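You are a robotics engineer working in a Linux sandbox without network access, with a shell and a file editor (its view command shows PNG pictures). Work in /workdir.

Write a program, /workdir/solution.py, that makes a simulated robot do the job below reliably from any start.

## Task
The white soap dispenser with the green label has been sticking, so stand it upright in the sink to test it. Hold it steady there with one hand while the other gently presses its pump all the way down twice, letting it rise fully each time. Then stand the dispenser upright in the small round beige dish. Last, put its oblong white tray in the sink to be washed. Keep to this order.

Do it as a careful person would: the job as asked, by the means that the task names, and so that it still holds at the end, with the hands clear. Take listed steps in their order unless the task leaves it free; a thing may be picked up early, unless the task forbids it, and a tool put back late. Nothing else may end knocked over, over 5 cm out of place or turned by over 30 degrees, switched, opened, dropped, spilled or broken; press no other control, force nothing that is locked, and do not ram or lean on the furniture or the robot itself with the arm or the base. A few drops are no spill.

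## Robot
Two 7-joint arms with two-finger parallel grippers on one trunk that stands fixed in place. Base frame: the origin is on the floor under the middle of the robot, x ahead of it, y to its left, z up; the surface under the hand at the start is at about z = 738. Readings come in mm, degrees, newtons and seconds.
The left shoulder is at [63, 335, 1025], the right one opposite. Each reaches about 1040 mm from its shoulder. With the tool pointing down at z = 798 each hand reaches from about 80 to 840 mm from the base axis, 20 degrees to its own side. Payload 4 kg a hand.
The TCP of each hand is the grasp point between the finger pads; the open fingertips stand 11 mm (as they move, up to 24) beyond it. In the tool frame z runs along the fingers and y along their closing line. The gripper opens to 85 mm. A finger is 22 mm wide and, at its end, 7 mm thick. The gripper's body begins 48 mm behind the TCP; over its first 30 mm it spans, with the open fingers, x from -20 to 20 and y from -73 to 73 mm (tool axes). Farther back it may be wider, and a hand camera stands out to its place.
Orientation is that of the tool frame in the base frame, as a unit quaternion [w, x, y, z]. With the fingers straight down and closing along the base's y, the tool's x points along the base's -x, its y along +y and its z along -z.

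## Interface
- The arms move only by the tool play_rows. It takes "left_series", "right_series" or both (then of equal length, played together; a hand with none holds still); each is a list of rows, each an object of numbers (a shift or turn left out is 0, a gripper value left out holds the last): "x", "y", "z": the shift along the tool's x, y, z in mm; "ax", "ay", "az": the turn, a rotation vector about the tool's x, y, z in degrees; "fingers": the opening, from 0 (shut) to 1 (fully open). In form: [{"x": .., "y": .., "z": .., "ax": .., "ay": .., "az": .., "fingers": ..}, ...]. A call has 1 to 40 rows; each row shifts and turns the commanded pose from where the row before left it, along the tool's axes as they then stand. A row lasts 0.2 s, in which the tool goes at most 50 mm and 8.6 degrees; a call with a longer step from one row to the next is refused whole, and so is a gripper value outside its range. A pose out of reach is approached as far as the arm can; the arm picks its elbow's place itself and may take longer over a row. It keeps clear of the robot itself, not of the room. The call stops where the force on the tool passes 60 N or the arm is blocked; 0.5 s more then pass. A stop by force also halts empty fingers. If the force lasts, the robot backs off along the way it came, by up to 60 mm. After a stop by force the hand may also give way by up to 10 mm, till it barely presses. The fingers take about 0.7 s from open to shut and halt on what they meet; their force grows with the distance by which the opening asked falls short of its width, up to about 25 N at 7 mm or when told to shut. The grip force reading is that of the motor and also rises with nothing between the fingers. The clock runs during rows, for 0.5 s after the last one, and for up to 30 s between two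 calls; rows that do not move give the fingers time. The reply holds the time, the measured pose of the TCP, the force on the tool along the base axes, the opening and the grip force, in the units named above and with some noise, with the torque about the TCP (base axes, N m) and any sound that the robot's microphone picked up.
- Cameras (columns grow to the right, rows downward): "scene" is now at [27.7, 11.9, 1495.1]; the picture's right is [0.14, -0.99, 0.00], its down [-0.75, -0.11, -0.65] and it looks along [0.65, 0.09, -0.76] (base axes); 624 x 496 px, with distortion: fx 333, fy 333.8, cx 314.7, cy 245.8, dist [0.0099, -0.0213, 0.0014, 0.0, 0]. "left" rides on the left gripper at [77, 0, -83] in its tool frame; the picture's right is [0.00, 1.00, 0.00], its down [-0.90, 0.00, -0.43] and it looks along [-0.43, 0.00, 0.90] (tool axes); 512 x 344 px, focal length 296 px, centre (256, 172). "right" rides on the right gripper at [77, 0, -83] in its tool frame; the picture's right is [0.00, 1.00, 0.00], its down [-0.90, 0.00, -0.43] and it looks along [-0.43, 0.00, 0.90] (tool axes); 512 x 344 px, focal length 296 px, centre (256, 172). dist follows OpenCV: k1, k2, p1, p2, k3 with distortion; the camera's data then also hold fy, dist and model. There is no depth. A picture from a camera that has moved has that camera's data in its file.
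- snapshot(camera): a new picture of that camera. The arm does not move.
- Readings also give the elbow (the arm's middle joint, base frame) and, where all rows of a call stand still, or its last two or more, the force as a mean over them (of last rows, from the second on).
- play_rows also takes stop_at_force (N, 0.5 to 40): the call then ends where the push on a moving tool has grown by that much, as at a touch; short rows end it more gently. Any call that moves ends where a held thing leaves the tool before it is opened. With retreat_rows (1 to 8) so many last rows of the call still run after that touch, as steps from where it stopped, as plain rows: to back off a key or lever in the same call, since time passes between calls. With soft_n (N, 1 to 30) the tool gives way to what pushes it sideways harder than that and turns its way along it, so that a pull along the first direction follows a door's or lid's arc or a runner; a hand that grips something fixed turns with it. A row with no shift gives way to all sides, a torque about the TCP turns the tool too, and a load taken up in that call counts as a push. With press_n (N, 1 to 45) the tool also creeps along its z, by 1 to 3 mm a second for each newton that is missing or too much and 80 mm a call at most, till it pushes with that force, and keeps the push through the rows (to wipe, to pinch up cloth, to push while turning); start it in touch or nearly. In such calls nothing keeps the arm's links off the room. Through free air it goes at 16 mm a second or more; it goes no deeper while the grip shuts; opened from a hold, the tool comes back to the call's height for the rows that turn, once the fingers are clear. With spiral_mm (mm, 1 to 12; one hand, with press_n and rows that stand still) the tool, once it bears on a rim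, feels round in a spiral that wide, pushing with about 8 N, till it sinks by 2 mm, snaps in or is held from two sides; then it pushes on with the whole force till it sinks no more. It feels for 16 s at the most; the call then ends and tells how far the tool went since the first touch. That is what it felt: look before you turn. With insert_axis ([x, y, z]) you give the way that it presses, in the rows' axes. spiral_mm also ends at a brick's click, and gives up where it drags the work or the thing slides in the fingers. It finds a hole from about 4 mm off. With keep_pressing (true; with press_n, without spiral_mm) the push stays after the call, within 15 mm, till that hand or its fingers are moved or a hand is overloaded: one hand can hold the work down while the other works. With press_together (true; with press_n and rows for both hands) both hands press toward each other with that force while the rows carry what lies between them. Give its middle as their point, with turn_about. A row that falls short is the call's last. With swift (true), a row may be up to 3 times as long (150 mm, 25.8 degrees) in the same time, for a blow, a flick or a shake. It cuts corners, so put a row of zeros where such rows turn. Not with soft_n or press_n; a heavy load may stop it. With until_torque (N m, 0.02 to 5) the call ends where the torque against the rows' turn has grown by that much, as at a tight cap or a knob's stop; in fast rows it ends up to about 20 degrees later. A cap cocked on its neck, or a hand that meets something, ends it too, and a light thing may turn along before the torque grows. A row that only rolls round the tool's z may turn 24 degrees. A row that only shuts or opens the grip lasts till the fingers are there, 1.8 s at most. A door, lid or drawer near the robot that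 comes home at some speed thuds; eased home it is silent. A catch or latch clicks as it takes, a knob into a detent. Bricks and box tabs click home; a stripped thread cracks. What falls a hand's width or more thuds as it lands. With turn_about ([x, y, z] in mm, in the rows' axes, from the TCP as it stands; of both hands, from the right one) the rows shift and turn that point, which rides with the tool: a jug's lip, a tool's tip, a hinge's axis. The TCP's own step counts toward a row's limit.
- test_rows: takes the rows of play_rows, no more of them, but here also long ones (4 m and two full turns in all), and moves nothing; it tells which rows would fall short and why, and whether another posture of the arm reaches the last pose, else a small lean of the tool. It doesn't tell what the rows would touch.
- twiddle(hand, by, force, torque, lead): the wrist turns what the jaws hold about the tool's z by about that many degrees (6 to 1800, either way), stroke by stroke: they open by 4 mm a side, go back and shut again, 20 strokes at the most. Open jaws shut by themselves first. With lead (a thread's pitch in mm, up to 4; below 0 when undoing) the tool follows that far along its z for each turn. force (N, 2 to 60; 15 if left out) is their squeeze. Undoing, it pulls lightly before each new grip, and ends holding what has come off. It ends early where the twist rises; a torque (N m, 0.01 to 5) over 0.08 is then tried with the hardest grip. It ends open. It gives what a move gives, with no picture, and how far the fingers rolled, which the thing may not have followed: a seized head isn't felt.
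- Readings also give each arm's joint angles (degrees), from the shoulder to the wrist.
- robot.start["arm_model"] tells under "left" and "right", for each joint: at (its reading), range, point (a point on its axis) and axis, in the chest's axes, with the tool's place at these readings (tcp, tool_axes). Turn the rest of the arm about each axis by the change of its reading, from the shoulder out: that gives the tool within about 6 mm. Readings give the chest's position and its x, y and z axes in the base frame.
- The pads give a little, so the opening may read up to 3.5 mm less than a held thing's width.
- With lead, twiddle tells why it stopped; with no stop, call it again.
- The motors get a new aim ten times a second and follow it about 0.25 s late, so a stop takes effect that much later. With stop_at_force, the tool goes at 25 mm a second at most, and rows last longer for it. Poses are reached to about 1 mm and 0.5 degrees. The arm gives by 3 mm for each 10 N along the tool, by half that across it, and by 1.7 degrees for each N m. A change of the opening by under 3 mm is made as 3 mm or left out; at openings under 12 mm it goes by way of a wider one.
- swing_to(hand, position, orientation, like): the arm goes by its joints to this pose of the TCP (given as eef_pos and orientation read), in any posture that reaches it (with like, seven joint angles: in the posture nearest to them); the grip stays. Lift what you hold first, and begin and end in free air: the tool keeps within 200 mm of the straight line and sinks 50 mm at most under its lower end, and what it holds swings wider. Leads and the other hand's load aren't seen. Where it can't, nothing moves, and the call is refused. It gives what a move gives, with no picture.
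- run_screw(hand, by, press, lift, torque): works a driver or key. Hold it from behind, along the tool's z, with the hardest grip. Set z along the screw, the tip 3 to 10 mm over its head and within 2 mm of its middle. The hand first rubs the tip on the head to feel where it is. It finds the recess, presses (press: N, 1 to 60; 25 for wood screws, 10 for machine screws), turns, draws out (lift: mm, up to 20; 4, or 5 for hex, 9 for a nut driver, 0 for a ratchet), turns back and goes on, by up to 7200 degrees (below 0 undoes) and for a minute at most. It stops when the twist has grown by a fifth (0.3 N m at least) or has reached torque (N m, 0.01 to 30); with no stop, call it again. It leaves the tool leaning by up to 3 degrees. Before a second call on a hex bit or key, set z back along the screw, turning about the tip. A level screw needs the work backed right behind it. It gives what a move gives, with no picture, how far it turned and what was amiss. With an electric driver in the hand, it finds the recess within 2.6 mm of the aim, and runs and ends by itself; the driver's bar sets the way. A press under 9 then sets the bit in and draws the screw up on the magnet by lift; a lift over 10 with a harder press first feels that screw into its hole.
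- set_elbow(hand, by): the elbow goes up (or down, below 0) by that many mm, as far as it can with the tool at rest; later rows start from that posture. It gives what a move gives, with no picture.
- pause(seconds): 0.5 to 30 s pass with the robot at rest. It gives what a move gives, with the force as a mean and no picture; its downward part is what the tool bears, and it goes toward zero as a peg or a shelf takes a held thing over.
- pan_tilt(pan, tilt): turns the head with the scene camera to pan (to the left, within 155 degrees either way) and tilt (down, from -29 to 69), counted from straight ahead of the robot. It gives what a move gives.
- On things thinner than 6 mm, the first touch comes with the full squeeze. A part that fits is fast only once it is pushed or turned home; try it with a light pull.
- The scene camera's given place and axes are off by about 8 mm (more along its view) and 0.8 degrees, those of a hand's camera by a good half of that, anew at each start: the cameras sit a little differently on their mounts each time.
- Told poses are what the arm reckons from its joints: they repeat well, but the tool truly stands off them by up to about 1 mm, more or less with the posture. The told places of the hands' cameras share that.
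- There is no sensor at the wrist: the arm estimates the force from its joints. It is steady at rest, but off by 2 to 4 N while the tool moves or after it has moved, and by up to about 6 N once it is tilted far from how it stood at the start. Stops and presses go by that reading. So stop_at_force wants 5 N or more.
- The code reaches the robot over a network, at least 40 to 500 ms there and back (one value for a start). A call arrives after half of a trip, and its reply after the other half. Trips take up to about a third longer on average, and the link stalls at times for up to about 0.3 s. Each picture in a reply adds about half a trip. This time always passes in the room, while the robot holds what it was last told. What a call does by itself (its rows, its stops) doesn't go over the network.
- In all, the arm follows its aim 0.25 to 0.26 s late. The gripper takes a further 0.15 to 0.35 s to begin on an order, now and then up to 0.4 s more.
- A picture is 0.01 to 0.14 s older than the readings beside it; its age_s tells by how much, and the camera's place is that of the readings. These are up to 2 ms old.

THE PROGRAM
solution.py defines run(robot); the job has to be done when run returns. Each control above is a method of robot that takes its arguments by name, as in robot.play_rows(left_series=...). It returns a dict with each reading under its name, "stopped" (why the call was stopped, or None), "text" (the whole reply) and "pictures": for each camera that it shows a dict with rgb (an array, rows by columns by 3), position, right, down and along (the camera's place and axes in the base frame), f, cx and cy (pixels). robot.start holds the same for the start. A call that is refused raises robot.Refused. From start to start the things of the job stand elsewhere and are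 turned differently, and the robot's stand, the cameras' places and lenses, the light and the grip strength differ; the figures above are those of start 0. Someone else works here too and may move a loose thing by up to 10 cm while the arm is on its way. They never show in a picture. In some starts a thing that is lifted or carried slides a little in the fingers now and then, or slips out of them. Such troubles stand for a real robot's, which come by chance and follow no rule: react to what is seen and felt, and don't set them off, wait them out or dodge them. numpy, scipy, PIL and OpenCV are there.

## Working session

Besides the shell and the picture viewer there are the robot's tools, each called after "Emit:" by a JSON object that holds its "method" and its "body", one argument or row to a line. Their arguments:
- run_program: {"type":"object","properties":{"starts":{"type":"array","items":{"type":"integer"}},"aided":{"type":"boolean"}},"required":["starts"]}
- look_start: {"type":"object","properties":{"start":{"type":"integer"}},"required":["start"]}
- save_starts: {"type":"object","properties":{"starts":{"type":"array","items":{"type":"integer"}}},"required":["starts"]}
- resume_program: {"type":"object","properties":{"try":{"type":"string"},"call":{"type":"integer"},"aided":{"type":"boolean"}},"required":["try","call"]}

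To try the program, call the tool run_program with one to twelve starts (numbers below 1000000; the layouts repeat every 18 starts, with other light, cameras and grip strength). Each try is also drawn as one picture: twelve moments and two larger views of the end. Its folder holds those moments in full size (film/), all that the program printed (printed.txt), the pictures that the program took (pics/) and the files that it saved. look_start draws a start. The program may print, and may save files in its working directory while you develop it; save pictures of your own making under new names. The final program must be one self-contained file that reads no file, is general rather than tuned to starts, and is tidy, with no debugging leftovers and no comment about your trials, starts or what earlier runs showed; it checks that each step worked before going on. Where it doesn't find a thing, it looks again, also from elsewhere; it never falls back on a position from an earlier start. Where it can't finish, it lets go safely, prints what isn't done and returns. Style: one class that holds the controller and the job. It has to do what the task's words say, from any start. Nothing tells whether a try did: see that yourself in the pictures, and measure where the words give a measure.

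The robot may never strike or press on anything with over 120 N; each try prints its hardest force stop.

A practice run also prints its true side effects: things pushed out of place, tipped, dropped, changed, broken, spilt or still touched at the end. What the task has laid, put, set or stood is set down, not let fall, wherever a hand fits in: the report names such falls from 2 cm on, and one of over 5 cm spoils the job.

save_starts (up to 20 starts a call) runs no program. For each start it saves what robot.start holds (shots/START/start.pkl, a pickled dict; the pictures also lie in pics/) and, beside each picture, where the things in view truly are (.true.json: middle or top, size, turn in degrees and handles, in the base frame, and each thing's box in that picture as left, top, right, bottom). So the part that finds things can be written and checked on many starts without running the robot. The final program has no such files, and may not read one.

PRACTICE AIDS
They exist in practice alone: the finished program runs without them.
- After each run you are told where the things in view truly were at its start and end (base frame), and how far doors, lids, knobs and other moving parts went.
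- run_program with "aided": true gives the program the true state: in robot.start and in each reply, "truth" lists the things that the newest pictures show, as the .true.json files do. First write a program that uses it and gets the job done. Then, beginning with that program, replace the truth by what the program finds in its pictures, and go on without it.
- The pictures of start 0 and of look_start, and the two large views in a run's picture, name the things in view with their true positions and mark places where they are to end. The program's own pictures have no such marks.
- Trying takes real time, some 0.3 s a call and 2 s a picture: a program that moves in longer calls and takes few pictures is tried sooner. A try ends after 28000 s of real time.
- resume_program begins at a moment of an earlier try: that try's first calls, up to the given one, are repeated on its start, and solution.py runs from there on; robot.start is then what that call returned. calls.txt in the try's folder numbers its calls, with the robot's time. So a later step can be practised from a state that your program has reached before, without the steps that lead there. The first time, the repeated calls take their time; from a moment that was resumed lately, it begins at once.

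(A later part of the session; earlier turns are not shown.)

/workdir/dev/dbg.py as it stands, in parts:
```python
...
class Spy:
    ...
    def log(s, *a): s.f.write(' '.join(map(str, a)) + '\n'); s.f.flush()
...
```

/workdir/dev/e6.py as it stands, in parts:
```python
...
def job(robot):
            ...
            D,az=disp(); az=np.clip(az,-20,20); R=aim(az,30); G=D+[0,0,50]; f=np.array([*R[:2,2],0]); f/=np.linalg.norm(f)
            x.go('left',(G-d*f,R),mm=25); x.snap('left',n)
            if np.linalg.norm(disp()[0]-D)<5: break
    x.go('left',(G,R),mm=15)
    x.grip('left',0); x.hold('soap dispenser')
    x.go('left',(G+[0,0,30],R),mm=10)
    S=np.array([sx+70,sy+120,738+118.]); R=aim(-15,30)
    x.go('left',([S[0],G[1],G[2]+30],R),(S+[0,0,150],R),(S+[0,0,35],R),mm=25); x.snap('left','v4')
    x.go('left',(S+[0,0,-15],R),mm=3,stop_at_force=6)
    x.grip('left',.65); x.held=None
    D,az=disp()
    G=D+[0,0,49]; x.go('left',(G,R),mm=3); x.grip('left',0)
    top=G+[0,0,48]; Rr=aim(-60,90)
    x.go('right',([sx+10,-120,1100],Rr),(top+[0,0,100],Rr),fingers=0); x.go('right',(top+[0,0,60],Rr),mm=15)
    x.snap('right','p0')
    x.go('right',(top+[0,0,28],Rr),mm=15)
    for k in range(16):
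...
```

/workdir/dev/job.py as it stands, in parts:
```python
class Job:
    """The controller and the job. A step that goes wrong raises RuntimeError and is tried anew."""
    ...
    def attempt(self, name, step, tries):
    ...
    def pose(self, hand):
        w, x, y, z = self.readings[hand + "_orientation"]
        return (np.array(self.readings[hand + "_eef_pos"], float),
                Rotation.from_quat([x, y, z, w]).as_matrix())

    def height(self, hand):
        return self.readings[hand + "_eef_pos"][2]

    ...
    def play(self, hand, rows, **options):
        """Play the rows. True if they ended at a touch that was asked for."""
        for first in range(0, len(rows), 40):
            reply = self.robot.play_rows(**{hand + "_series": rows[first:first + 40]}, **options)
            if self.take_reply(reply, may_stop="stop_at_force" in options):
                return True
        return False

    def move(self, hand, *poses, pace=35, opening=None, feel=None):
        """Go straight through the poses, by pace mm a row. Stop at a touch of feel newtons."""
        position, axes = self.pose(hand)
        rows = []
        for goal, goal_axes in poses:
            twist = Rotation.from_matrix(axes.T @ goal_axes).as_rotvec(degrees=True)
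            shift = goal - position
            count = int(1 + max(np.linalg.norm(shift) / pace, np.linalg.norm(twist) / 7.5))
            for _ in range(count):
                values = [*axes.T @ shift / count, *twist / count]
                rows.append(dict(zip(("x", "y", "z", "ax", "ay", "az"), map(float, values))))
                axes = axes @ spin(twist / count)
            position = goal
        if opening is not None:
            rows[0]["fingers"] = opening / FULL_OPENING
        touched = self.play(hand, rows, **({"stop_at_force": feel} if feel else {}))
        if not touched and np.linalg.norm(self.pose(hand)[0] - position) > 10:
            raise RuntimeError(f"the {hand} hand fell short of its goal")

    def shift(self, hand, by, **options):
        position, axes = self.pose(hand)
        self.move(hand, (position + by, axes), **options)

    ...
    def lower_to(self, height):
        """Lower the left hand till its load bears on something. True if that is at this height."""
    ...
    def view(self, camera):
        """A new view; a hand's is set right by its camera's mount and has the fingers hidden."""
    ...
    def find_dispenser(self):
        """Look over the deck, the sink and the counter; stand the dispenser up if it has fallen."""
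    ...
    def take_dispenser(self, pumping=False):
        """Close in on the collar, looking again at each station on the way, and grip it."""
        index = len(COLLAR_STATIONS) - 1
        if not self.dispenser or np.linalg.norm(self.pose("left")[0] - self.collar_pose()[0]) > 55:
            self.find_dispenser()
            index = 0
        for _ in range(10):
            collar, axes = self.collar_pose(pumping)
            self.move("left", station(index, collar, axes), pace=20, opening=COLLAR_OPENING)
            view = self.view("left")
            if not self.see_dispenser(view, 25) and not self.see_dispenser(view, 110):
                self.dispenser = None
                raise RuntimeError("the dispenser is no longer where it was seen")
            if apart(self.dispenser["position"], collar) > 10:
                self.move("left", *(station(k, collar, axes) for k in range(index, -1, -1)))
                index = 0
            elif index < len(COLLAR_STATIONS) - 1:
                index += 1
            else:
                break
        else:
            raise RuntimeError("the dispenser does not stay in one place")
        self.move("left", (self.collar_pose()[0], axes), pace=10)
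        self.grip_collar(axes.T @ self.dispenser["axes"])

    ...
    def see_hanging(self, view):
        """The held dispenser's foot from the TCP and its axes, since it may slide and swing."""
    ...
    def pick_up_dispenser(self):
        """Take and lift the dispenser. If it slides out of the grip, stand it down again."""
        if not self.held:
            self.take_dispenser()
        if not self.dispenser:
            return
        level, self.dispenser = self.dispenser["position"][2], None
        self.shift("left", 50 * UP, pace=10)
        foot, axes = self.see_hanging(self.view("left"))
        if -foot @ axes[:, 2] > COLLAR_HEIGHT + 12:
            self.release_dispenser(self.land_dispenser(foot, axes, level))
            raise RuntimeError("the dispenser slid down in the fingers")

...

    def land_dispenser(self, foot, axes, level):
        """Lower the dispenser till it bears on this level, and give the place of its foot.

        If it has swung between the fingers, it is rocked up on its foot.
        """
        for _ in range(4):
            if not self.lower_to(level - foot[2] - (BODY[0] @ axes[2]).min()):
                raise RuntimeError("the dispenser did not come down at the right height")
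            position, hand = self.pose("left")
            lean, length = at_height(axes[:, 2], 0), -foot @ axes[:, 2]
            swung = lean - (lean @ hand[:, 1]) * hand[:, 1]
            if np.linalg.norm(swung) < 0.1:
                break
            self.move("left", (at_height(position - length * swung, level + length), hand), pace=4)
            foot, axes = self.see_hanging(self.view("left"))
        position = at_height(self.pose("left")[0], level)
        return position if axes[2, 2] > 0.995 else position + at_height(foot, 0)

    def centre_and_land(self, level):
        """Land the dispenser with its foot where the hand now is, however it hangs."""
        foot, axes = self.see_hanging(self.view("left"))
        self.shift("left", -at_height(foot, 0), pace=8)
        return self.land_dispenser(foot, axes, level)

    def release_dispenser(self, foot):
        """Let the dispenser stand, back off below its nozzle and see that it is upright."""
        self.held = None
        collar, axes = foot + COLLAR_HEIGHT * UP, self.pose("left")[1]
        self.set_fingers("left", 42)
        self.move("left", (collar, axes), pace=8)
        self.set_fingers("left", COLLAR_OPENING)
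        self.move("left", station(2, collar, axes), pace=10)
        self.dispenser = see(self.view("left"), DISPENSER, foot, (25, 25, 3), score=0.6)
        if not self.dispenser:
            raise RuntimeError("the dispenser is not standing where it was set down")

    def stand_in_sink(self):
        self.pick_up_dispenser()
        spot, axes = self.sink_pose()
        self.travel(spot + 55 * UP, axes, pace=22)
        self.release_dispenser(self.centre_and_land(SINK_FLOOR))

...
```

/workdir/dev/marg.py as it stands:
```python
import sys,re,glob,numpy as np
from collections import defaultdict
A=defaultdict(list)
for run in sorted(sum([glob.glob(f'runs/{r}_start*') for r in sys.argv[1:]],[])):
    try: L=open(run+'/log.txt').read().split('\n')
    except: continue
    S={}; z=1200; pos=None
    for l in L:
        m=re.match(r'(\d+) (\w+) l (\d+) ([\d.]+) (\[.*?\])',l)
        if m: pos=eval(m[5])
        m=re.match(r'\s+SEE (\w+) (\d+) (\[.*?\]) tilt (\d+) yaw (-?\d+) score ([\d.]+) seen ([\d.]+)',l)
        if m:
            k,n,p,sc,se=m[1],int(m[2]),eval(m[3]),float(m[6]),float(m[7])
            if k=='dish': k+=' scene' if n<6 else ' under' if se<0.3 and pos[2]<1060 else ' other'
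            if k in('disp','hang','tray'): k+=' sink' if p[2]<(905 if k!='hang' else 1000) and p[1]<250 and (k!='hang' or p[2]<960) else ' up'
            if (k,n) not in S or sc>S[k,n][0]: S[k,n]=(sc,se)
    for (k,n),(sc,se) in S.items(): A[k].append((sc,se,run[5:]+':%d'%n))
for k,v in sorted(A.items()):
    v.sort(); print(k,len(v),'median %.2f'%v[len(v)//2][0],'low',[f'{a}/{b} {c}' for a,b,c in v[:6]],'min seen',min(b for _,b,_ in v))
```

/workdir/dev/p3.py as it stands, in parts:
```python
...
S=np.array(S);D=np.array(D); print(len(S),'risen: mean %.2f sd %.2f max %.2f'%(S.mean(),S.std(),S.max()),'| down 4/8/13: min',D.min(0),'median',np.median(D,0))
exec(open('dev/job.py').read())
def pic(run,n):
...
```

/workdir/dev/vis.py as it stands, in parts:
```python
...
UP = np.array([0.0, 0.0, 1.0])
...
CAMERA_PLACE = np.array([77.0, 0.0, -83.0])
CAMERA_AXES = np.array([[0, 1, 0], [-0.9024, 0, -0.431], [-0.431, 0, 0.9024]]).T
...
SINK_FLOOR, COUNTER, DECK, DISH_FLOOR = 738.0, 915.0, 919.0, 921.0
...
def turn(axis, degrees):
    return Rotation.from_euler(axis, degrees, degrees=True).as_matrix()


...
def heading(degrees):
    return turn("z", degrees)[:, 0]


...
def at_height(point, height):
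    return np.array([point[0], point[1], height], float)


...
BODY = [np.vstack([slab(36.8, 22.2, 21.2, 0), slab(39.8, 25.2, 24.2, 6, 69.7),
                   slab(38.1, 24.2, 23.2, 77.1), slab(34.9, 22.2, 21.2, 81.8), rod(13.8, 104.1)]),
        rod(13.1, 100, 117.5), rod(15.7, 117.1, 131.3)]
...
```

```bash
cd /workdir; grep -n -E '^(2[89]|3[0-9]) |SEE (hang|disp) (3[0-9]) |####' runs/028_start18/log.txt | cut -c1-190; echo; grep -E '^(2[4-9]|3[0-3]) |SEE (hang|disp) (2[6-9]|3[0-3]) |####' runs/029_start25/log.txt | cut -c1-190; echo; grep -E '^(8[4-9]|9[0-4]) |SEE (hang|disp) (8[4-9]|9[0-4]) |####' runs/033_start44/log.txt | cut -c1-190; echo; grep -E '^(1[6-9]|2[0-9]) |SEE (hang|disp) (1[4-9]|2[0-9]) |####' runs/027_start19/log.txt | cut -c1-190
```

```text
34:28 play l 13 197.8 [430.3, 129.8, 1207.9] F [1.8, -0.1, -3.2] gap 30.4 q [25, 17, -5, 57, 1, 107, 150]  
35:29 play l 23 203.5 [587.3, -58.9, 911.0] F [2.7, -1.4, -5.3] gap 29.9 q [87, 60, 69, 118, 31, -39, 103]  
36:30 snap left
37:   SEE hang 30 [586.4, -59.3, 907.0] tilt 36 yaw 54 score 0.92 seen 0.33 ERR [-3.3, 0.5, -0.7] yaw -2 tilt 35 slid 4
38:31 play l 9 207.7 [648.5, -91.7, 910.9] F [2.4, -0.2, -5.6] gap 29.9 q [79, 61, 64, 104, 36, -32, 98]  
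39:32 play l 23 209.7 [648.6, -92.0, 897.1] F [3.7, -0.7, -6.4] gap 29.9 q [79, 63, 65, 105, 34, -33, 99]  7 (left hand): the force on the tool changed by as much 
40:33 play l 19 213.5 [647.4, -91.6, 858.4] F [2.3, -1.1, -2.4] gap 29.9 q [79, 69, 64, 105, 28, -36, 100]  16 (left hand): the force on the tool changed by as muc 
41:34 play l 6 214.8 [647.4, -91.6, 858.4] F [2.7, -1.0, -1.9] gap 29.9 q [79, 69, 64, 105, 28, -36, 100]  3 (left hand): the force on the tool changed by as much 
42:35 play l 18 219.0 [584.2, -62.7, 858.8] F [3.6, -1.3, -5.7] gap 29.9 q [86, 68, 67, 118, 23, -43, 103]  
43:36 play l 1 220.2 [584.4, -61.4, 858.9] F [3.3, -1.7, -4.0] gap 42.3 q [86, 68, 67, 118, 23, -43, 103]  
44:37 play l 1 220.9 [585.0, -57.8, 856.4] F [2.3, -1.7, -3.7] gap 42.3 q [86, 69, 67, 119, 23, -44, 103]  
45:38 play l 1 222.2 [585.0, -58.9, 856.4] F [2.4, -1.0, -3.4] gap 58.5 q [86, 69, 67, 119, 23, -44, 103]  
46:39 play l 5 223.7 [549.5, -41.1, 878.3] F [3.9, -0.7, -3.8] gap 58.5 q [90, 65, 69, 126, 24, -46, 105]  
49:##### Trying to sink: the dispenser is not standing where it was set down.
85:##### True

24 play l 9 192.2 [430.3, 129.7, 1211.3] F [-1.0, -2.8, -0.8] gap 30.4 q [26, 17, -3, 56, 0, 107, 151]  
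25 play l 23 197.4 [588.4, -58.4, 909.8] F [-0.3, -2.1, -4.6] gap 30.4 q [63, 43, 13, 106, 108, 36, 31]  
26 snap left
   SEE hang 26 [588.9, -58.1, 908.1] tilt 10 yaw -90 score 0.89 seen 0.35 ERR [1.3, 0.0, 1.9] yaw -0 tilt 11 slid 2
   SEE hang 26 [590.7, -57.8, 908.6] tilt 12 yaw -104 score 0.83 seen 0.34 ERR [1.6, 1.1, 2.7] yaw -14 tilt 11 slid 1
27 play l 3 200.2 [608.8, -63.0, 910.1] F [0.2, -0.5, -3.1] gap 30.4 q [63, 45, 15, 103, 107, 34, 33]  
28 play l 20 204.6 [608.6, -63.6, 861.9] F [0.9, -0.1, -1.6] gap 30.4 q [61, 50, 13, 103, 114, 37, 23]  19 (left hand): the force on the tool changed by as muc 
29 play l 6 206.4 [587.8, -61.6, 861.0] F [0.7, 2.2, 2.9] gap 30.4 q [63, 50, 12, 106, 114, 40, 21]  
30 play l 1 208.6 [587.6, -61.6, 861.0] F [0.3, 1.0, -1.8] gap 42.5 q [63, 50, 12, 106, 114, 40, 21]  
31 play l 1 209.4 [587.5, -58.2, 851.8] F [-0.2, -0.3, -0.9] gap 42.5 q [62, 50, 12, 107, 115, 40, 20]  
32 play l 1 210.7 [587.5, -58.0, 851.6] F [-0.1, -0.3, -0.8] gap 58.3 q [62, 50, 12, 107, 115, 40, 20]  
33 play l 5 212.3 [549.0, -55.9, 878.8] F [0.5, -0.1, -1.1] gap 58.3 q [66, 46, 11, 111, 111, 42, 21]  
##### True

84 play l 5 117.1 [635.6, -68.2, 858.0] F [-1.0, 1.0, 2.5] gap 58.4 q [48, 52, -3, 99, 116, 45, 32]  
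85 play l 1 118.5 [636.1, -68.0, 858.2] F [-0.8, 1.1, 3.2] gap 30.4 q [48, 52, -3, 99, 116, 45, 32]  
86 play l 6 120.3 [635.4, -68.0, 908.0] F [-2.2, 1.8, 0.1] gap 30.4 q [48, 46, -3, 99, 110, 42, 40]  
87 snap left
   SEE hang 87 [642.0, -70.2, 879.6] tilt 11 yaw -87 score 0.85 seen 0.45 ERR [-0.7, 0.6, 0.4] yaw 1 tilt 11 slid 28
   SEE hang 87 [642.1, -70.3, 879.6] tilt 11 yaw -87 score 0.85 seen 0.46 ERR [-0.7, 0.6, 0.5] yaw 1 tilt 11 slid 27
88 play l 10 124.5 [636.4, -69.2, 888.2] F [-2.0, 1.8, 2.8] gap 30.4 q [48, 48, -3, 99, 112, 43, 37]  10 (left hand): the force on the tool changed by as muc 
89 play l 1 125.9 [636.3, -68.0, 887.7] F [-2.1, 1.5, -0.6] gap 42.0 q [48, 48, -3, 99, 112, 43, 37]  
90 play l 5 127.5 [628.9, -89.0, 857.6] F [-0.1, 1.2, 1.3] gap 42.0 q [50, 53, -4, 96, 112, 45, 35]  
91 play l 1 128.7 [628.8, -89.0, 857.5] F [-0.1, 1.4, 1.3] gap 58.0 q [50, 53, -4, 96, 112, 45, 35]  
92 play l 5 130.3 [590.5, -84.5, 880.7] F [-0.1, 1.5, 1.1] gap 58.0 q [53, 48, -5, 102, 110, 48, 34]  
93 snap left
   SEE disp 93 [630.7, -88.1, 739.0] tilt 0 yaw -95 score 0.81 seen 0.72 ERR [1.7, -0.1, 1.0] yaw -7 tilt 0
##### Trying to stand the dispenser in the dish: the dispenser slid down in the fingers.
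94 play l 1 131.8 [592.4, -84.8, 878.7] F [0.0, 2.6, 1.7] gap 58.0 q [53, 48, -5, 101, 109, 48, 35]  
##### The job is done.

   SEE disp 14 [800.3, 76.7, 924.0] tilt 0 yaw 92 score 0.90 seen 0.74 ERR [0.3, 1.7, 1.0] yaw 2 tilt 0
16 play l 1 21.6 [799.9, 76.5, 1041.9] F [-4.6, -3.1, -2.6] gap 30.5 q [34, 39, 10, 81, 75, 20, 86]  
17 play l 6 23.4 [799.9, 77.2, 1091.1] F [-3.8, -2.3, -3.6] gap 30.5 q [29, 36, 1, 77, 66, 26, 101]  
18 snap left
   SEE hang 18 [797.9, 78.6, 1061.4] tilt 12 yaw 74 score 0.67 seen 0.50 ERR [0.7, 1.7, 0.6] yaw -2 tilt 9 slid 29
   SEE hang 18 [809.9, 78.4, 1061.7] tilt 9 yaw 76 score 0.92 seen 0.47 ERR [-0.6, 2.2, 0.4] yaw -0 tilt 9 slid 28
   SEE hang 18 [809.9, 78.4, 1061.7] tilt 10 yaw 75 score 0.92 seen 0.47 ERR [-0.8, 2.2, 0.4] yaw -1 tilt 9 slid 28
19 play l 9 27.8 [800.3, 75.8, 1074.0] F [-4.5, -3.5, -1.3] gap 30.5 q [30, 37, 4, 78, 69, 24, 96]  9 (left hand): the force on the tool changed by as much 
20 play l 4 29.2 [786.7, 75.9, 1070.3] F [-4.5, -2.5, -1.4] gap 30.0 q [33, 35, 6, 82, 72, 23, 92]  
21 play l 1 30.5 [786.8, 76.1, 1069.9] F [-5.8, -2.2, -2.4] gap 42.4 q [33, 35, 6, 82, 72, 23, 91]  
22 play l 5 32.1 [786.1, 94.9, 1042.9] F [-4.5, -3.1, 1.0] gap 42.4 q [35, 36, 13, 86, 82, 17, 79]  
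23 play l 1 33.5 [786.3, 95.5, 1042.3] F [-4.9, -2.8, -0.8] gap 58.3 q [35, 36, 13, 86, 82, 17, 79]  
24 play l 5 35.2 [748.0, 95.5, 1063.8] F [-4.9, -2.6, -1.9] gap 58.3 q [37, 31, 13, 92, 82, 19, 78]  
25 snap left
   SEE disp 25 [790.8, 89.3, 924.3] tilt 0 yaw 78 score 0.84 seen 0.79 ERR [0.8, 2.3, 1.3] yaw 2 tilt 0
##### Trying to stand the dispenser in the sink: the dispenser slid down in the fingers.
26 play l 1 36.6 [751.4, 88.7, 1064.5] F [-5.4, -2.3, -1.4] gap 58.3 q [37, 32, 11, 90, 78, 21, 83]  
27 snap left
   SEE disp 27 [790.9, 89.2, 923.9] tilt 0 yaw 80 score 0.86 seen 0.74 ERR [0.9, 2.2, 0.9] yaw 4 tilt 0
28 play l 5 38.8 [791.8, 89.3, 1041.8] F [-4.5, -2.9, 0.1] gap 58.3 q [34, 37, 12, 84, 79, 18, 82]  
29 play l 1 40.7 [791.5, 89.3, 1041.7] F [-4.5, -3.5, -0.1] gap 30.5 q [34, 37, 12, 84, 79, 18, 82]  
##### INJECTED 1 0.69 [511.8, 192.3, 1099.0]
##### Trying to stand the dispenser in the dish: the dispenser slipped out of the fingers.
##### Trying to come back: the dispenser slipped out of the fingers.
##### Trying to stand the dispenser in the dish: the dispenser has fallen again.
##### The job is done.
```

```bash
cd /workdir; python3 dev/marg.py 033 035 | cut -c1-260; grep -h SAG runs/035_*/log.txt | awk '{printf "%s ",$3}'; echo; python3 - <<'E'
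j=open('dev/job.py').read()
a=j.index('    def land_dispenser(self'); b=j.index('    def release_dispenser')
j=j[:a]+'''    def land_dispenser(self, level):
        """Lower the dispenser onto this level, its foot where the hand now is; give that place.

        If it hangs too aslant to right itself, it is pressed down lightly and rocked up.
        """
        foot, axes = self.see_hanging(self.view("left"))
        self.shift("left", -at_height(foot, 0), pace=8)
        if not self.lower_to(level - foot[2] - (BODY[0] @ axes[2]).min()):
            raise RuntimeError("the dispenser did not come down at the right height")
        position, hand = self.pose("left")
        lean = np.degrees(np.arccos(min(axes[2, 2], 1)))
        place = at_height(position + foot if lean > 6 else position, level)
        if lean > 17:
            self.move("left", (place + np.linalg.norm(foot) * UP, hand), pace=3, press_n=10,
                      insert_axis=(-UP @ hand).tolist())
        return place

'''+j[b:]
j=j.replace('self.centre_and_land(','self.land_dispenser(').replace('self.land_dispenser(foot, axes, level)','self.land_dispenser(level)')
j=j.replace('''    def move(self, hand, *poses, pace=35, opening=None, feel=None):
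        """Go straight through the poses, by pace mm a row. Stop at a touch of feel newtons."""
''','''    def move(self, hand, *poses, pace=35, opening=None, **options):
        """Go straight through the poses, by pace mm a row, with these options of play_rows."""
''')
j=j.replace('''        touched = self.play(hand, rows, **({"stop_at_force": feel} if feel else {}))
''','''        touched = self.play(hand, rows, **options)
''')
j=j.replace('feel=','stop_at_force=')
j=j.replace('''            self.find_dispenser()
            index = 0
        for _ in range(10):
''','''            self.find_dispenser()
            index = 0
        from_drain = self.dispenser["position"] - self.sink["position"]
        if from_drain[2] < 50 and from_drain @ heading(self.facing) < 0:
            raise RuntimeError("the dispenser stands too near the sink's front for the hand")
        for _ in range(10):
''')
open('dev/job.py','w').write(j)
E
awk 'length>100' dev/job.py; grep -n 'stop_at_force\|land_disp' dev/job.py; sed -n 26,32p runs/028_start18/calls.txt; head -3 runs/028_start18/calls.txt; wc -l runs/028_start18/calls.txt; cat runs/028_start18/printed.txt
```

```text
dish other 36 median 0.93 low ['0.81/0.5 033_start9:81', '0.84/0.44 035_start226:90', '0.86/0.52 033_start44:101', '0.87/0.54 033_start37:92', '0.87/0.67 035_start217:95', '0.87/0.72 033_start43:90'] min seen 0.33
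dish scene 18 median 0.97 low ['0.87/1.0 035_start229:3', '0.9/1.0 033_start42:3', '0.91/1.0 033_start43:3', '0.94/1.0 033_start9:3', '0.94/1.0 035_start227:3', '0.95/1.0 035_start217:3'] min seen 1.0
dish under 17 median 0.93 low ['0.85/0.12 035_start233:96', '0.87/0.12 033_start9:86', '0.88/0.15 035_start225:88', '0.9/0.07 035_start231:91', '0.9/0.18 033_start37:98', '0.91/0.09 033_start14:98'] min seen 0.07
disp sink 61 median 0.83 low ['0.74/0.75 035_start233:30', '0.76/0.71 033_start43:72', '0.76/0.74 035_start233:85', '0.76/0.75 035_start230:30', '0.76/0.76 033_start42:30', '0.76/0.76 035_start232:30'] min seen 0.67
disp up 113 median 0.91 low ['0.39/0.67 035_start227:35', '0.49/1.0 035_start227:43', '0.53/1.0 035_start227:41', '0.79/1.0 035_start230:8', '0.82/1.0 033_start42:8', '0.83/1.0 033_start14:8'] min seen 0.64
hang sink 36 median 0.87 low ['0.78/0.35 033_start40:83', '0.8/0.4 035_start230:82', '0.82/0.33 033_start44:99', '0.82/0.37 033_start9:79', '0.82/0.38 035_start228:90', '0.83/0.35 033_start44:20'] min seen 0.3
hang up 77 median 0.89 low ['0.8/0.33 035_start231:91', '0.82/0.34 035_start233:96', '0.83/0.35 035_start232:94', '0.83/0.38 035_start232:18', '0.84/0.4 035_start230:89', '0.85/0.32 035_start231:88'] min seen 0.31
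pads 36 median 0.93 low ['0.89/0.97 035_start232:1', '0.89/0.98 035_start228:1', '0.9/1.0 033_start43:1', '0.9/1.0 035_start230:1', '0.91/0.85 035_start217:1', '0.91/0.87 033_start14:1'] min seen 0.85
pump 24 median 0.81 low ['0.73/0.76 033_start37:81', '0.74/0.76 033_start37:47', '0.77/0.76 033_start37:64', '0.77/0.8 033_start9:35', '0.78/0.72 033_start44:57', '0.78/0.78 033_start14:65'] min seen 0.72
sink 18 median 0.75 low ['0.7/0.99 033_start40:3', '0.72/1.0 033_start44:3', '0.73/0.97 033_start13:3', '0.73/0.99 035_start233:3', '0.73/1.0 035_start226:3', '0.74/0.89 033_start42:3'] min seen 0.89
tray sink 17 median 0.94 low ['0.87/1.0 033_start9:111', '0.88/1.0 033_start43:108', '0.89/1.0 035_start233:121', '0.93/1.0 033_start13:132', '0.93/1.0 035_start230:114', '0.94/1.0 033_start37:137'] min seen 1.0
tray up 60 median 0.94 low ['0.85/0.9 035_start230:100', '0.87/0.73 035_start230:102', '0.88/0.65 035_start230:104', '0.88/0.96 035_start228:108', '0.89/0.61 033_start43:98', '0.89/0.62 035_start231:106'] min seen 0.59
0.25 0.25 0.5 0.5 0.5 0.5 1.25 1.25 0.25 0.25 0.25 0.25 0.75 0.5 0.5 0.5 0.0 0.0 -0.25 -0.25 0.0 0.0 0.0 0.0 0.5 0.5 0.25 0.25 1.0 1.0 1.0 0.75 -0.75 -0.75 -0.75 -0.75 
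102:            if self.take_reply(reply, may_stop="stop_at_force" in options):
143:            self.shift("left", (height - 10 - before) * UP, pace=3, stop_at_force=6)
333:            self.move("left", (collar + 40 * UP, axes), (collar, axes), pace=4, stop_at_force=15)
366:            self.release_dispenser(self.land_dispenser(level))
371:    def land_dispenser(self, level):
404:        self.release_dispenser(self.land_dispenser(SINK_FLOOR))
495:        foot = self.land_dispenser(DISH_FLOOR)
561:        self.move("left", (position, axes), pace=3, stop_at_force=6)
26 43.6 s play_rows
27 43.7 s snapshot
28 45.1 s play_rows
29 46.5 s play_rows
30 46.5 s snapshot
31 48.8 s play_rows
32 50.2 s play_rows
1 0.1 s snapshot
2 0.5 s snapshot
3 0.9 s snapshot
154 runs/028_start18/calls.txt
40 Trying to sink: the dispenser is not standing where it was set down.
69 True
```

```bash
cd /workdir; cat > dev/res_land.py <<'E'


def run(robot):
    global _spy
    _spy = Spy(robot)
    import builtins
    def say(*a): _spy.log('#####', *a); builtins.print(_spy.n, *a)
    globals()['print'] = say
    j = Job(_spy)
    j.readings.update(_spy.pause(seconds=0.5))
    j.mounts = {h: (CAMERA_PLACE, CAMERA_AXES) for h in ('left', 'right')}
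    j.view('scene')
    j.sink = {'position': np.array([(512 if _spy.T['kitchen sink']['top'][0] < 540 else 562), -160, 744.]), 'axes': np.eye(3)}
    j.dish = {'position': np.array([420, 450, 915.]), 'axes': np.eye(3)}
    deck = j.height('left') > 1000
    j.held = 'dispenser'; j.grip = j.pose('left')[1].T @ turn('z', 90 if deck else 54)
    if deck: j.mounts['left'] = CAMERA_PLACE - [-4.3, 0.3, 2.5], CAMERA_AXES
    try:
        j.release_dispenser(j.land_dispenser(923.5 if deck else SINK_FLOOR))
        if deck: print(j.attempt('sink', j.stand_in_sink, 3))
    finally: _pk.dump(_spy.pics, open('fits.pkl', 'wb'))
E
cat dev/vis.py dev/job.py dev/dbg.py dev/res_land.py > solution.py
```

```text
(no output)
```

Emit:
{"method": "resume_program", "body": {
  "try": "035_start227",
  "call": 17,
  "aided": true
}}

```text
start 227: the program ran to its end; ended at 64 s after 25 calls; force stops 0; side effects: none; picture: runs/036_start227/film.png
truly, at the start (base frame, mm): soap dispenser middle [800.0, 75.0, 991.0], turned -90.0 degrees; kitchen sink top [562.0, -160.0, 738.0], turned 0.0 degrees; soap dispenser pump middle [800.0, 85.0, 1081.0], slid to -0.0 (shut 0.0, open 13.0); spoon dish middle [505.0, 543.0, 929.0], turned 69.0 degrees; soap tray middle [800.0, 30.0, 928.0], turned 0.0 degrees; faucet spout middle [733.0, -289.0, 1228.0], turned to 60.0 degrees (shut 0.0, open 60.0)
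truly, at the end (base frame, mm): soap dispenser middle [646.0, -60.0, 807.0], turned -125.0 degrees; kitchen sink top [562.0, -160.0, 738.0], turned 0.0 degrees; soap dispenser pump middle [652.0, -52.0, 896.0], slid to -0.0 (shut 0.0, open 13.0); soap tray middle [800.0, 30.0, 928.0], turned 0.0 degrees; sink stopper middle [800.0, 205.0, 933.0], turned 0.0 degrees; faucet lever middle [790.0, -283.0, 998.0], turned to 0.0 degrees (shut 0.0, open 45.0); faucet spout middle [733.0, -289.0, 1228.0], turned to 60.0 degrees (shut 0.0, open 60.0); left tip-out tray middle [297.0, 88.0, 747.0], turned to -0.0 degrees (shut 0.0, open 40.0)
truly, parts that move: soap dispenser pump slides from 0 (shut) to 13 (open) mm: -0 at the start, -0 to 0.1 on the way, -0 at the end; faucet spout turns from 0 (shut) to 60 (open) degrees: 60 at the start, 60 to 60 on the way, 60 at the end; faucet lever turns from 0 (shut) to 45 (open) degrees: 0 at the start, 0 to 0 on the way, 0 at the end; sink window left crank turns from 0 (shut) to 720 (open) degrees: 0 at the start, 0 to 0 on the way, 0 at the end; left tip-out tray turns from 0 (shut) to 40 (open) degrees: -0 at the start, -0 to -0 on the way, -0 at the end
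25 True
```

Emit:
{"method": "resume_program", "body": {
  "try": "028_start18",
  "call": 114,
  "aided": true
}}

```text
start 18: the program crashed; ended at 228 s after 13 calls; force stops 0; side effects: sink soap tipped; picture: runs/037_start18/film.png
truly, at the start (base frame, mm): soap dispenser middle [750.0, 75.0, 991.0], turned -90.0 degrees; kitchen sink top [512.0, -160.0, 738.0], turned 0.0 degrees; soap dispenser pump middle [750.0, 85.0, 1081.0], slid to -0.0 (shut 0.0, open 13.0); spoon dish middle [421.0, 497.0, 929.0], turned -145.0 degrees; soap tray middle [750.0, 30.0, 928.0], turned 0.0 degrees; faucet spout middle [683.0, -289.0, 1228.0], turned to 60.0 degrees (shut 0.0, open 60.0)
truly, at the end (base frame, mm): soap dispenser middle [586.0, -95.0, 762.0], turned -139.0 degrees; kitchen sink top [512.0, -160.0, 738.0], turned 0.0 degrees; soap dispenser pump middle [652.0, -157.0, 761.0], slid to -0.0 (shut 0.0, open 13.0); spoon dish middle [421.0, 497.0, 929.0], turned -145.0 degrees; soap tray middle [750.0, 30.0, 928.0], turned 0.0 degrees; faucet spout middle [683.0, -289.0, 1228.0], turned to 60.0 degrees (shut 0.0, open 60.0); sink stopper middle [750.0, 205.0, 933.0], turned 0.0 degrees; faucet lever middle [740.0, -283.0, 998.0], turned to 0.0 degrees (shut 0.0, open 45.0); left tip-out tray middle [247.0, 88.0, 747.0], turned to -0.0 degrees (shut 0.0, open 40.0); right tip-out tray middle [247.0, -346.0, 747.0], turned to -0.0 degrees (shut 0.0, open 40.0)
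truly, parts that move: soap dispenser pump slides from 0 (shut) to 13 (open) mm: -0 at the start, -0 to 13 on the way, -0 at the end; faucet spout turns from 0 (shut) to 60 (open) degrees: 60 at the start, 60 to 60 on the way, 60 at the end; faucet lever turns from 0 (shut) to 45 (open) degrees: 0 at the start, 0 to 0 on the way, 0 at the end; sink window left crank turns from 0 (shut) to 720 (open) degrees: 0 at the start, 0 to 0 on the way, 0 at the end; left tip-out tray turns from 0 (shut) to 40 (open) degrees: -0 at the start, -0 to -0 on the way, -0 at the end; right tip-out tray turns from 0 (shut) to 40 (open) degrees: -0 at the start, -0 to -0 on the way, -0 at the end
Traceback (most recent call last):
  File "solution.py", line 968, in run
    j.release_dispenser(j.land_dispenser(923.5 if deck else SINK_FLOOR))
    ~~~~~~~~~~~~~~~~~~~^^^^^^^^^^^^^^^^^^^^^^^^^^^^^^^^^^^^^^^^^^^^^^^^^
  File "solution.py", line 719, in release_dispenser
    raise RuntimeError("the dispenser is not standing where it was set down")
RuntimeError: the dispenser is not standing where it was set down
```

```bash
cd /workdir; for r in $(ls -d runs/03[6-9]*); do echo $r; cut -c1-180 $r/log.txt | head -34; done
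```

```text
runs/036_start227
1 paus l 0 24.7 [799.6, 75.5, 1091.8] F [-1.4, -2.5, -2.7] gap 29.9 q [25, 36, -6, 77, 71, 28, 98]  
2 snap scene
3 snap left
   SEE hang 3 [804.3, 76.6, 1064.5] tilt 12 yaw 85 score 0.88 seen 0.45 ERR [-0.2, 0.8, 0.6] yaw 2 tilt 11 slid 26
   SEE hang 3 [804.5, 76.6, 1064.5] tilt 12 yaw 86 score 0.89 seen 0.45 ERR [-0.1, 0.7, 0.6] yaw 3 tilt 11 slid 26
4 play l 3 28.2 [810.3, 54.8, 1092.1] F [-4.7, -1.0, -1.5] gap 29.9 q [26, 38, -7, 72, 69, 31, 101]  
5 play l 10 31.2 [811.1, 55.2, 1072.3] F [-2.2, -1.9, 2.3] gap 29.9 q [27, 39, -4, 74, 72, 29, 96]  10 (left hand): the force on the tool changed by as muc 
6 play l 1 32.5 [811.2, 55.2, 1071.4] F [-2.5, 0.0, -1.3] gap 42.0 q [27, 39, -4, 74, 72, 29, 96]  
7 play l 5 34.2 [799.5, 75.6, 1042.1] F [-4.9, -2.8, -1.5] gap 42.0 q [29, 38, 2, 81, 82, 23, 83]  
8 play l 1 35.6 [799.7, 76.0, 1042.2] F [-4.8, -2.7, -1.5] gap 58.0 q [29, 38, 2, 81, 82, 23, 83]  
9 play l 5 37.3 [761.6, 75.5, 1064.0] F [-2.9, -1.8, 0.3] gap 58.0 q [31, 33, 1, 87, 82, 25, 82]  
10 snap left
   SEE disp 10 [805.9, 76.1, 924.2] tilt 0 yaw 76 score 0.84 seen 0.78 ERR [0.9, 1.1, 1.2] yaw -1 tilt 0
11 play l 1 38.9 [767.6, 76.7, 1064.3] F [-1.9, -1.4, 0.1] gap 58.0 q [30, 34, 1, 86, 81, 25, 83]  
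12 snap left
   SEE disp 12 [806.8, 75.8, 924.4] tilt 0 yaw 79 score 0.82 seen 0.76 ERR [1.8, 0.8, 1.4] yaw 2 tilt 0
13 play l 5 41.4 [806.5, 75.5, 1040.9] F [-4.5, -0.3, 0.0] gap 58.0 q [28, 40, 1, 80, 80, 24, 86]  
14 play l 1 42.8 [806.9, 75.9, 1041.5] F [-5.2, -1.5, -1.6] gap 30.4 q [28, 40, 1, 80, 80, 24, 85]  
15 play l 6 44.7 [806.8, 75.9, 1091.9] F [-4.8, -0.2, -3.0] gap 30.4 q [25, 37, -6, 75, 70, 29, 100]  
16 snap left
   SEE hang 16 [805.9, 74.7, 1092.1] tilt 0 yaw 95 score 0.89 seen 0.36 ERR [0.8, -0.4, 1.1] yaw 18 tilt 0 slid -0
   SEE hang 16 [808.7, 73.5, 1092.0] tilt 13 yaw 51 score 0.68 seen 0.37 ERR [-6.5, 2.4, 2.2] yaw -26 tilt 0 slid -1
17 play l 20 51.1 [646.4, -59.9, 910.4] F [-0.3, -1.2, -4.3] gap 29.9 q [21, 46, -27, 107, 144, 40, 39]  
18 snap left
   SEE hang 18 [645.0, -60.3, 903.4] tilt 1 yaw 63 score 0.89 seen 0.40 ERR [0.8, 0.4, 0.4] yaw 8 tilt 0 slid 7
   SEE hang 18 [648.3, -61.6, 903.8] tilt 6 yaw 44 score 0.74 seen 0.41 ERR [0.5, 1.5, 1.0] yaw -11 tilt 0 slid 6
19 play l 1 53.6 [647.9, -60.9, 909.5] F [-3.2, -2.0, -1.6] gap 29.9 q [21, 46, -27, 106, 144, 40, 40]  
20 play l 19 58.0 [648.5, -61.0, 863.9] F [-3.7, -2.0, -0.5] gap 29.9 q [21, 52, -27, 107, 149, 45, 36]  19 (left hand): the force on the tool changed by as muc 
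21 play l 1 59.3 [648.6, -61.0, 863.9] F [-3.7, -1.9, -0.4] gap 42.3 q [21, 52, -27, 107, 149, 45, 36]  
22 play l 1 60.2 [647.9, -60.9, 856.3] F [-1.0, -2.2, -2.5] gap 42.3 q [21, 54, -27, 107, 150, 46, 35]  
23 play l 1 61.5 [647.9, -60.7, 856.1] F [-1.0, -2.2, -2.6] gap 58.5 q [21, 54, -27, 107, 150, 46, 35]  
24 play l 5 63.2 [613.5, -44.0, 878.0] F [0.4, -3.2, -2.8] gap 58.5 q [20, 49, -29, 114, 149, 49, 34]  
25 snap left
   SEE disp 25 [648.4, -60.7, 739.0] tilt 0 yaw 61 score 0.85 seen 0.76 ERR [2.4, -0.7, 1.0] yaw 6 tilt 0
runs/037_start18
1 paus l 0 204.6 [587.3, -59.0, 911.3] F [2.9, -1.4, -5.4] gap 29.9 q [87, 60, 69, 118, 32, -39, 102]  
2 snap scene
3 snap left
   SEE hang 3 [588.7, -63.5, 910.5] tilt 34 yaw 53 score 0.88 seen 0.31 ERR [0.0, -3.4, 2.1] yaw -3 tilt 35 slid -1
4 play l 8 209.8 [644.0, -85.6, 910.8] F [3.0, -0.1, -6.6] gap 29.9 q [80, 61, 65, 106, 36, -33, 99]  
5 play l 24 214.2 [644.2, -86.1, 862.1] F [3.0, -0.4, -5.8] gap 29.9 q [79, 68, 65, 106, 28, -37, 100]  19 (left hand): the force on the tool changed by as muc 
6 play l 8 215.8 [644.0, -86.5, 855.5] F [2.5, -0.5, -3.3] gap 29.9 q [79, 69, 64, 106, 27, -37, 100]  5 (left hand): the force on the tool changed by as much 
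7 play l 5 217.0 [644.0, -86.5, 855.5] F [2.4, -0.4, -2.7] gap 29.9 q [79, 69, 64, 106, 27, -37, 100]  3 (left hand): the force on the tool changed by as much 
8 play l 21 221.8 [590.9, -60.8, 855.7] F [7.3, -2.7, 7.7] gap 29.9 q [85, 70, 67, 118, 22, -44, 103]  
9 play l 1 223.8 [590.8, -60.8, 855.7] F [4.0, -1.2, -3.1] gap 42.3 q [85, 70, 67, 118, 22, -44, 103]  
10 play l 1 224.6 [584.0, -58.9, 847.8] F [3.7, -0.4, -2.7] gap 42.3 q [86, 70, 66, 119, 21, -45, 103]  
11 play l 1 225.8 [584.1, -58.8, 847.6] F [3.1, -0.4, -3.3] gap 58.5 q [86, 70, 66, 118, 22, -44, 103]  
12 play l 5 227.4 [551.3, -43.4, 878.3] F [3.3, -1.8, -4.5] gap 58.5 q [90, 65, 69, 125, 24, -45, 105]  
13 snap left
   SEE disp 13 [572.7, -61.8, 735.2] tilt 0 yaw 103 score 0.35 seen 0.73 ERR [-13.3, 33.2, 0.2] yaw 62 tilt 90
```

```bash
cd /workdir; python3 - <<'E'
j=open('dev/job.py').read()
a=j.index('    def land_dispenser(self'); b=j.index('    def release_dispenser')
j=j[:a]+'''    def land_dispenser(self, level):
        """Lower the dispenser, however it hangs, till its foot bears on this level under the hand.

        Gives the place of its foot.
        """
        foot, axes = self.see_hanging(self.view("left"))
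        self.shift("left", -at_height(foot, 0), pace=8)
        if not self.lower_to(level - foot[2] - (BODY[0] @ axes[2]).min()):
            raise RuntimeError("the dispenser did not come down at the right height")
        position = self.pose("left")[0]
        return at_height(position if axes[2, 2] > 0.995 else position + foot, level)

'''+j[b:]
open('dev/job.py','w').write(j)
E
awk 'length>100' dev/job.py; cat > dev/res_more.py <<'E'


def run(robot):
    global _spy
    _spy = Spy(robot)
    import builtins
    def say(*a): _spy.log('#####', *a); builtins.print(_spy.n, *a)
    globals()['print'] = say
    j = Job(_spy)
    j.readings.update(_spy.pause(seconds=0.5))
    j.mounts = {h: (CAMERA_PLACE, CAMERA_AXES) for h in ('left', 'right')}
    j.view('scene')
    j.sink = {'position': np.array([(512 if _spy.T['kitchen sink']['top'][0] < 540 else 562), -160, 744.]), 'axes': np.eye(3)}
    j.dish = {'position': np.array([420, 450, 915.]), 'axes': np.eye(3)}
    j.held = 'dispenser'; j.grip = j.pose('left')[1].T @ turn('z', _spy.T['soap dispenser']['yaw'] + 180)
    try: print(j.attempt('sink', j.stand_in_sink, 6))
    finally: _pk.dump(_spy.pics, open('fits.pkl', 'wb'))
E
cat dev/vis.py dev/job.py dev/dbg.py dev/res_more.py > solution.py; for r in 029_start25 030_start24; do wc -l < runs/$r/calls.txt; grep -cE '^[0-9]+ ' runs/$r/log.txt; done
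```

```text
117
34
59
38
```

Emit:
{"method": "resume_program", "body": {
  "try": "029_start25",
  "call": 108,
  "aided": true
}}

```text
start 25: the program ran to its end; ended at 214 s after 11 calls; force stops 0; side effects: none; picture: runs/038_start25/film.png
truly, at the start (base frame, mm): soap dispenser middle [735.0, -32.0, 991.0], turned 90.0 degrees; kitchen sink top [512.0, -160.0, 738.0], turned 0.0 degrees; soap dispenser pump middle [735.0, -42.0, 1081.0], slid to -0.0 (shut 0.0, open 13.0); spoon dish middle [422.0, 324.0, 929.0], turned -77.0 degrees; soap tray middle [735.0, 13.0, 928.0], turned -180.0 degrees; faucet spout middle [683.0, -289.0, 1228.0], turned to 60.0 degrees (shut 0.0, open 60.0)
truly, at the end (base frame, mm): soap dispenser middle [595.0, -60.0, 807.0], turned 96.0 degrees; kitchen sink top [512.0, -160.0, 738.0], turned 0.0 degrees; soap dispenser pump middle [596.0, -70.0, 896.0], slid to -0.0 (shut 0.0, open 13.0); soap tray middle [735.0, 13.0, 928.0], turned -180.0 degrees; faucet spout middle [683.0, -289.0, 1228.0], turned to 60.0 degrees (shut 0.0, open 60.0); faucet lever middle [740.0, -283.0, 998.0], turned to 0.0 degrees (shut 0.0, open 45.0); left tip-out tray middle [247.0, 88.0, 747.0], turned to -0.0 degrees (shut 0.0, open 40.0); right tip-out tray middle [247.0, -346.0, 747.0], turned to -0.0 degrees (shut 0.0, open 40.0)
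truly, parts that move: soap dispenser pump slides from 0 (shut) to 13 (open) mm: -0 at the start, -0 to 13 on the way, -0 at the end; faucet spout turns from 0 (shut) to 60 (open) degrees: 60 at the start, 60 to 60 on the way, 60 at the end; faucet lever turns from 0 (shut) to 45 (open) degrees: 0 at the start, 0 to 0 on the way, 0 at the end; sink window left crank turns from 0 (shut) to 720 (open) degrees: 0 at the start, 0 to 0 on the way, 0 at the end; left tip-out tray turns from 0 (shut) to 40 (open) degrees: -0 at the start, -0 to -0 on the way, -0 at the end; right tip-out tray turns from 0 (shut) to 40 (open) degrees: -0 at the start, -0 to -0 on the way, -0 at the end
11 True
```

Emit:
{"method": "resume_program", "body": {
  "try": "030_start24",
  "call": 50,
  "aided": true
}}

```text
start 24: the program ran to its end; ended at 145 s after 12 calls; force stops 0; side effects: none; picture: runs/039_start24/film.png
truly, at the start (base frame, mm): soap dispenser middle [800.0, 75.0, 991.0], turned -90.0 degrees; kitchen sink top [562.0, -160.0, 738.0], turned 0.0 degrees; soap dispenser pump middle [800.0, 85.0, 1081.0], slid to -0.0 (shut 0.0, open 13.0); spoon dish middle [502.0, 617.0, 929.0], turned -103.0 degrees; soap tray middle [800.0, 30.0, 928.0], turned 0.0 degrees; faucet spout middle [733.0, -289.0, 1228.0], turned to 60.0 degrees (shut 0.0, open 60.0)
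truly, at the end (base frame, mm): soap dispenser middle [650.0, -57.0, 807.0], turned 76.0 degrees; kitchen sink top [562.0, -160.0, 738.0], turned 0.0 degrees; soap dispenser pump middle [648.0, -66.0, 896.0], slid to -0.0 (shut 0.0, open 13.0); spoon dish middle [502.0, 617.0, 929.0], turned -103.0 degrees; soap tray middle [809.0, 30.0, 928.0], turned 3.0 degrees; faucet lever middle [790.0, -283.0, 998.0], turned to 0.0 degrees (shut 0.0, open 45.0); sink stopper middle [800.0, 205.0, 933.0], turned 0.0 degrees; faucet spout middle [733.0, -289.0, 1228.0], turned to 60.0 degrees (shut 0.0, open 60.0); left tip-out tray middle [297.0, 88.0, 747.0], turned to -0.0 degrees (shut 0.0, open 40.0); right tip-out tray middle [297.0, -346.0, 747.0], turned to -0.0 degrees (shut 0.0, open 40.0)
truly, parts that move: soap dispenser pump slides from 0 (shut) to 13 (open) mm: -0 at the start, -0 to -0 on the way, -0 at the end; faucet spout turns from 0 (shut) to 60 (open) degrees: 60 at the start, 60 to 60 on the way, 60 at the end; faucet lever turns from 0 (shut) to 45 (open) degrees: 0 at the start, 0 to 0 on the way, 0 at the end; sink window left crank turns from 0 (shut) to 720 (open) degrees: 0 at the start, 0 to 0 on the way, 0 at the end; left tip-out tray turns from 0 (shut) to 40 (open) degrees: -0 at the start, -0 to -0 on the way, -0 at the end; right tip-out tray turns from 0 (shut) to 40 (open) degrees: -0 at the start, -0 to -0 on the way, -0 at the end; drinking water lever turns from 0 (shut) to 60 (open) degrees: 0 at the start, 0 to 0 on the way, 0 at the end
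12 True
```

Emit:
{"method": "resume_program", "body": {
  "try": "028_start18",
  "call": 114,
  "aided": true
}}

```text
start 18: the program ran to its end; ended at 250 s after 23 calls; force stops 0; side effects: sink soap was dropped, not set down; soap dispenser was let fall 23 cm into its place; picture: runs/040_start18/film.png
truly, at the start (base frame, mm): soap dispenser middle [750.0, 75.0, 991.0], turned -90.0 degrees; kitchen sink top [512.0, -160.0, 738.0], turned 0.0 degrees; soap dispenser pump middle [750.0, 85.0, 1081.0], slid to -0.0 (shut 0.0, open 13.0); spoon dish middle [421.0, 497.0, 929.0], turned -145.0 degrees; soap tray middle [750.0, 30.0, 928.0], turned 0.0 degrees; faucet spout middle [683.0, -289.0, 1228.0], turned to 60.0 degrees (shut 0.0, open 60.0)
truly, at the end (base frame, mm): soap dispenser middle [599.0, -55.0, 807.0], turned -123.0 degrees; kitchen sink top [512.0, -160.0, 738.0], turned 0.0 degrees; soap dispenser pump middle [604.0, -47.0, 896.0], slid to -0.0 (shut 0.0, open 13.0); spoon dish middle [421.0, 497.0, 929.0], turned -145.0 degrees; soap tray middle [750.0, 30.0, 928.0], turned 0.0 degrees; faucet spout middle [683.0, -289.0, 1228.0], turned to 60.0 degrees (shut 0.0, open 60.0); sink stopper middle [750.0, 205.0, 933.0], turned 0.0 degrees; faucet lever middle [740.0, -283.0, 998.0], turned to 0.0 degrees (shut 0.0, open 45.0); left tip-out tray middle [247.0, 88.0, 747.0], turned to -0.0 degrees (shut 0.0, open 40.0)
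truly, parts that move: soap dispenser pump slides from 0 (shut) to 13 (open) mm: -0 at the start, -0 to 0.1 on the way, -0 at the end; faucet spout turns from 0 (shut) to 60 (open) degrees: 60 at the start, 60 to 60 on the way, 60 at the end; faucet lever turns from 0 (shut) to 45 (open) degrees: 0 at the start, 0 to 0 on the way, 0 at the end; left tip-out tray turns from 0 (shut) to 40 (open) degrees: -0 at the start, -0 to -0 on the way, -0 at the end
8 Trying to sink: the dispenser did not come down at the right height.
13 Trying to sink: the dispenser did not come down at the right height.
23 True
```

```bash
cd /workdir; for r in $(ls -d runs/03[89]* runs/04*); do echo $r; grep -E 'SEE|####|HEARD' $r/log.txt | cut -c1-150 | head -30; done
```

```text
runs/038_start25
   SEE hang 4 [595.4, -60.5, 908.3] tilt 11 yaw -95 score 0.87 seen 0.35 ERR [-1.3, -0.0, 0.1] yaw -5 tilt 11 slid 3
   SEE hang 4 [596.4, -60.5, 908.5] tilt 11 yaw -97 score 0.85 seen 0.35 ERR [-1.1, 0.1, 0.5] yaw -7 tilt 11 slid 3
   SEE disp 11 [595.7, -61.6, 739.5] tilt 0 yaw -92 score 0.81 seen 0.73 ERR [0.7, -1.6, 1.5] yaw -8 tilt 0
##### True
runs/039_start24
   SEE hang 4 [649.9, -62.0, 905.5] tilt 10 yaw -103 score 0.80 seen 0.42 ERR [-2.3, -1.6, 3.3] yaw 1 tilt 10 slid 6
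   SEE hang 4 [651.9, -62.4, 905.8] tilt 9 yaw -103 score 0.81 seen 0.45 ERR [-1.5, -1.7, 3.4] yaw 1 tilt 10 slid 6
   SEE disp 12 [649.1, -58.7, 741.9] tilt 0 yaw -106 score 0.75 seen 0.76 ERR [-0.9, -1.7, 3.9] yaw -2 tilt 0
##### True
runs/040_start18
   SEE hang 4 [597.3, -63.8, 911.2] tilt 37 yaw 45 score 0.82 seen 0.31 ERR [-0.5, -2.7, 2.5] yaw -11 tilt 38 slid -1
##### Trying to sink: the dispenser did not come down at the right height.
   SEE hang 10 [598.2, -62.2, 908.9] tilt 35 yaw 48 score 0.84 seen 0.30 ERR [-0.6, -2.9, 2.2] yaw -8 tilt 37 slid -0
##### Trying to sink: the dispenser did not come down at the right height.
   SEE hang 15 [597.6, -61.4, 914.4] tilt 14 yaw 20 score 0.60 seen 0.36 ERR [10.1, -16.8, 1.9] yaw -36 tilt 31 slid -3
   SEE hang 15 [598.2, -62.8, 910.3] tilt 30 yaw 48 score 0.91 seen 0.31 ERR [-0.3, -3.1, 3.2] yaw -8 tilt 31 slid -1
   SEE disp 23 [603.3, -62.5, 742.9] tilt 0 yaw 68 score 0.80 seen 0.78 ERR [4.3, -7.5, 4.9] yaw 11 tilt 0
##### True
```

```bash
cd /workdir; cp dev/vis.py dev/vis_040.py; cp dev/job.py dev/job_040.py; cat dev/vis.py dev/job.py dev/dbg.py > solution.py
```

```text
(no output)
```

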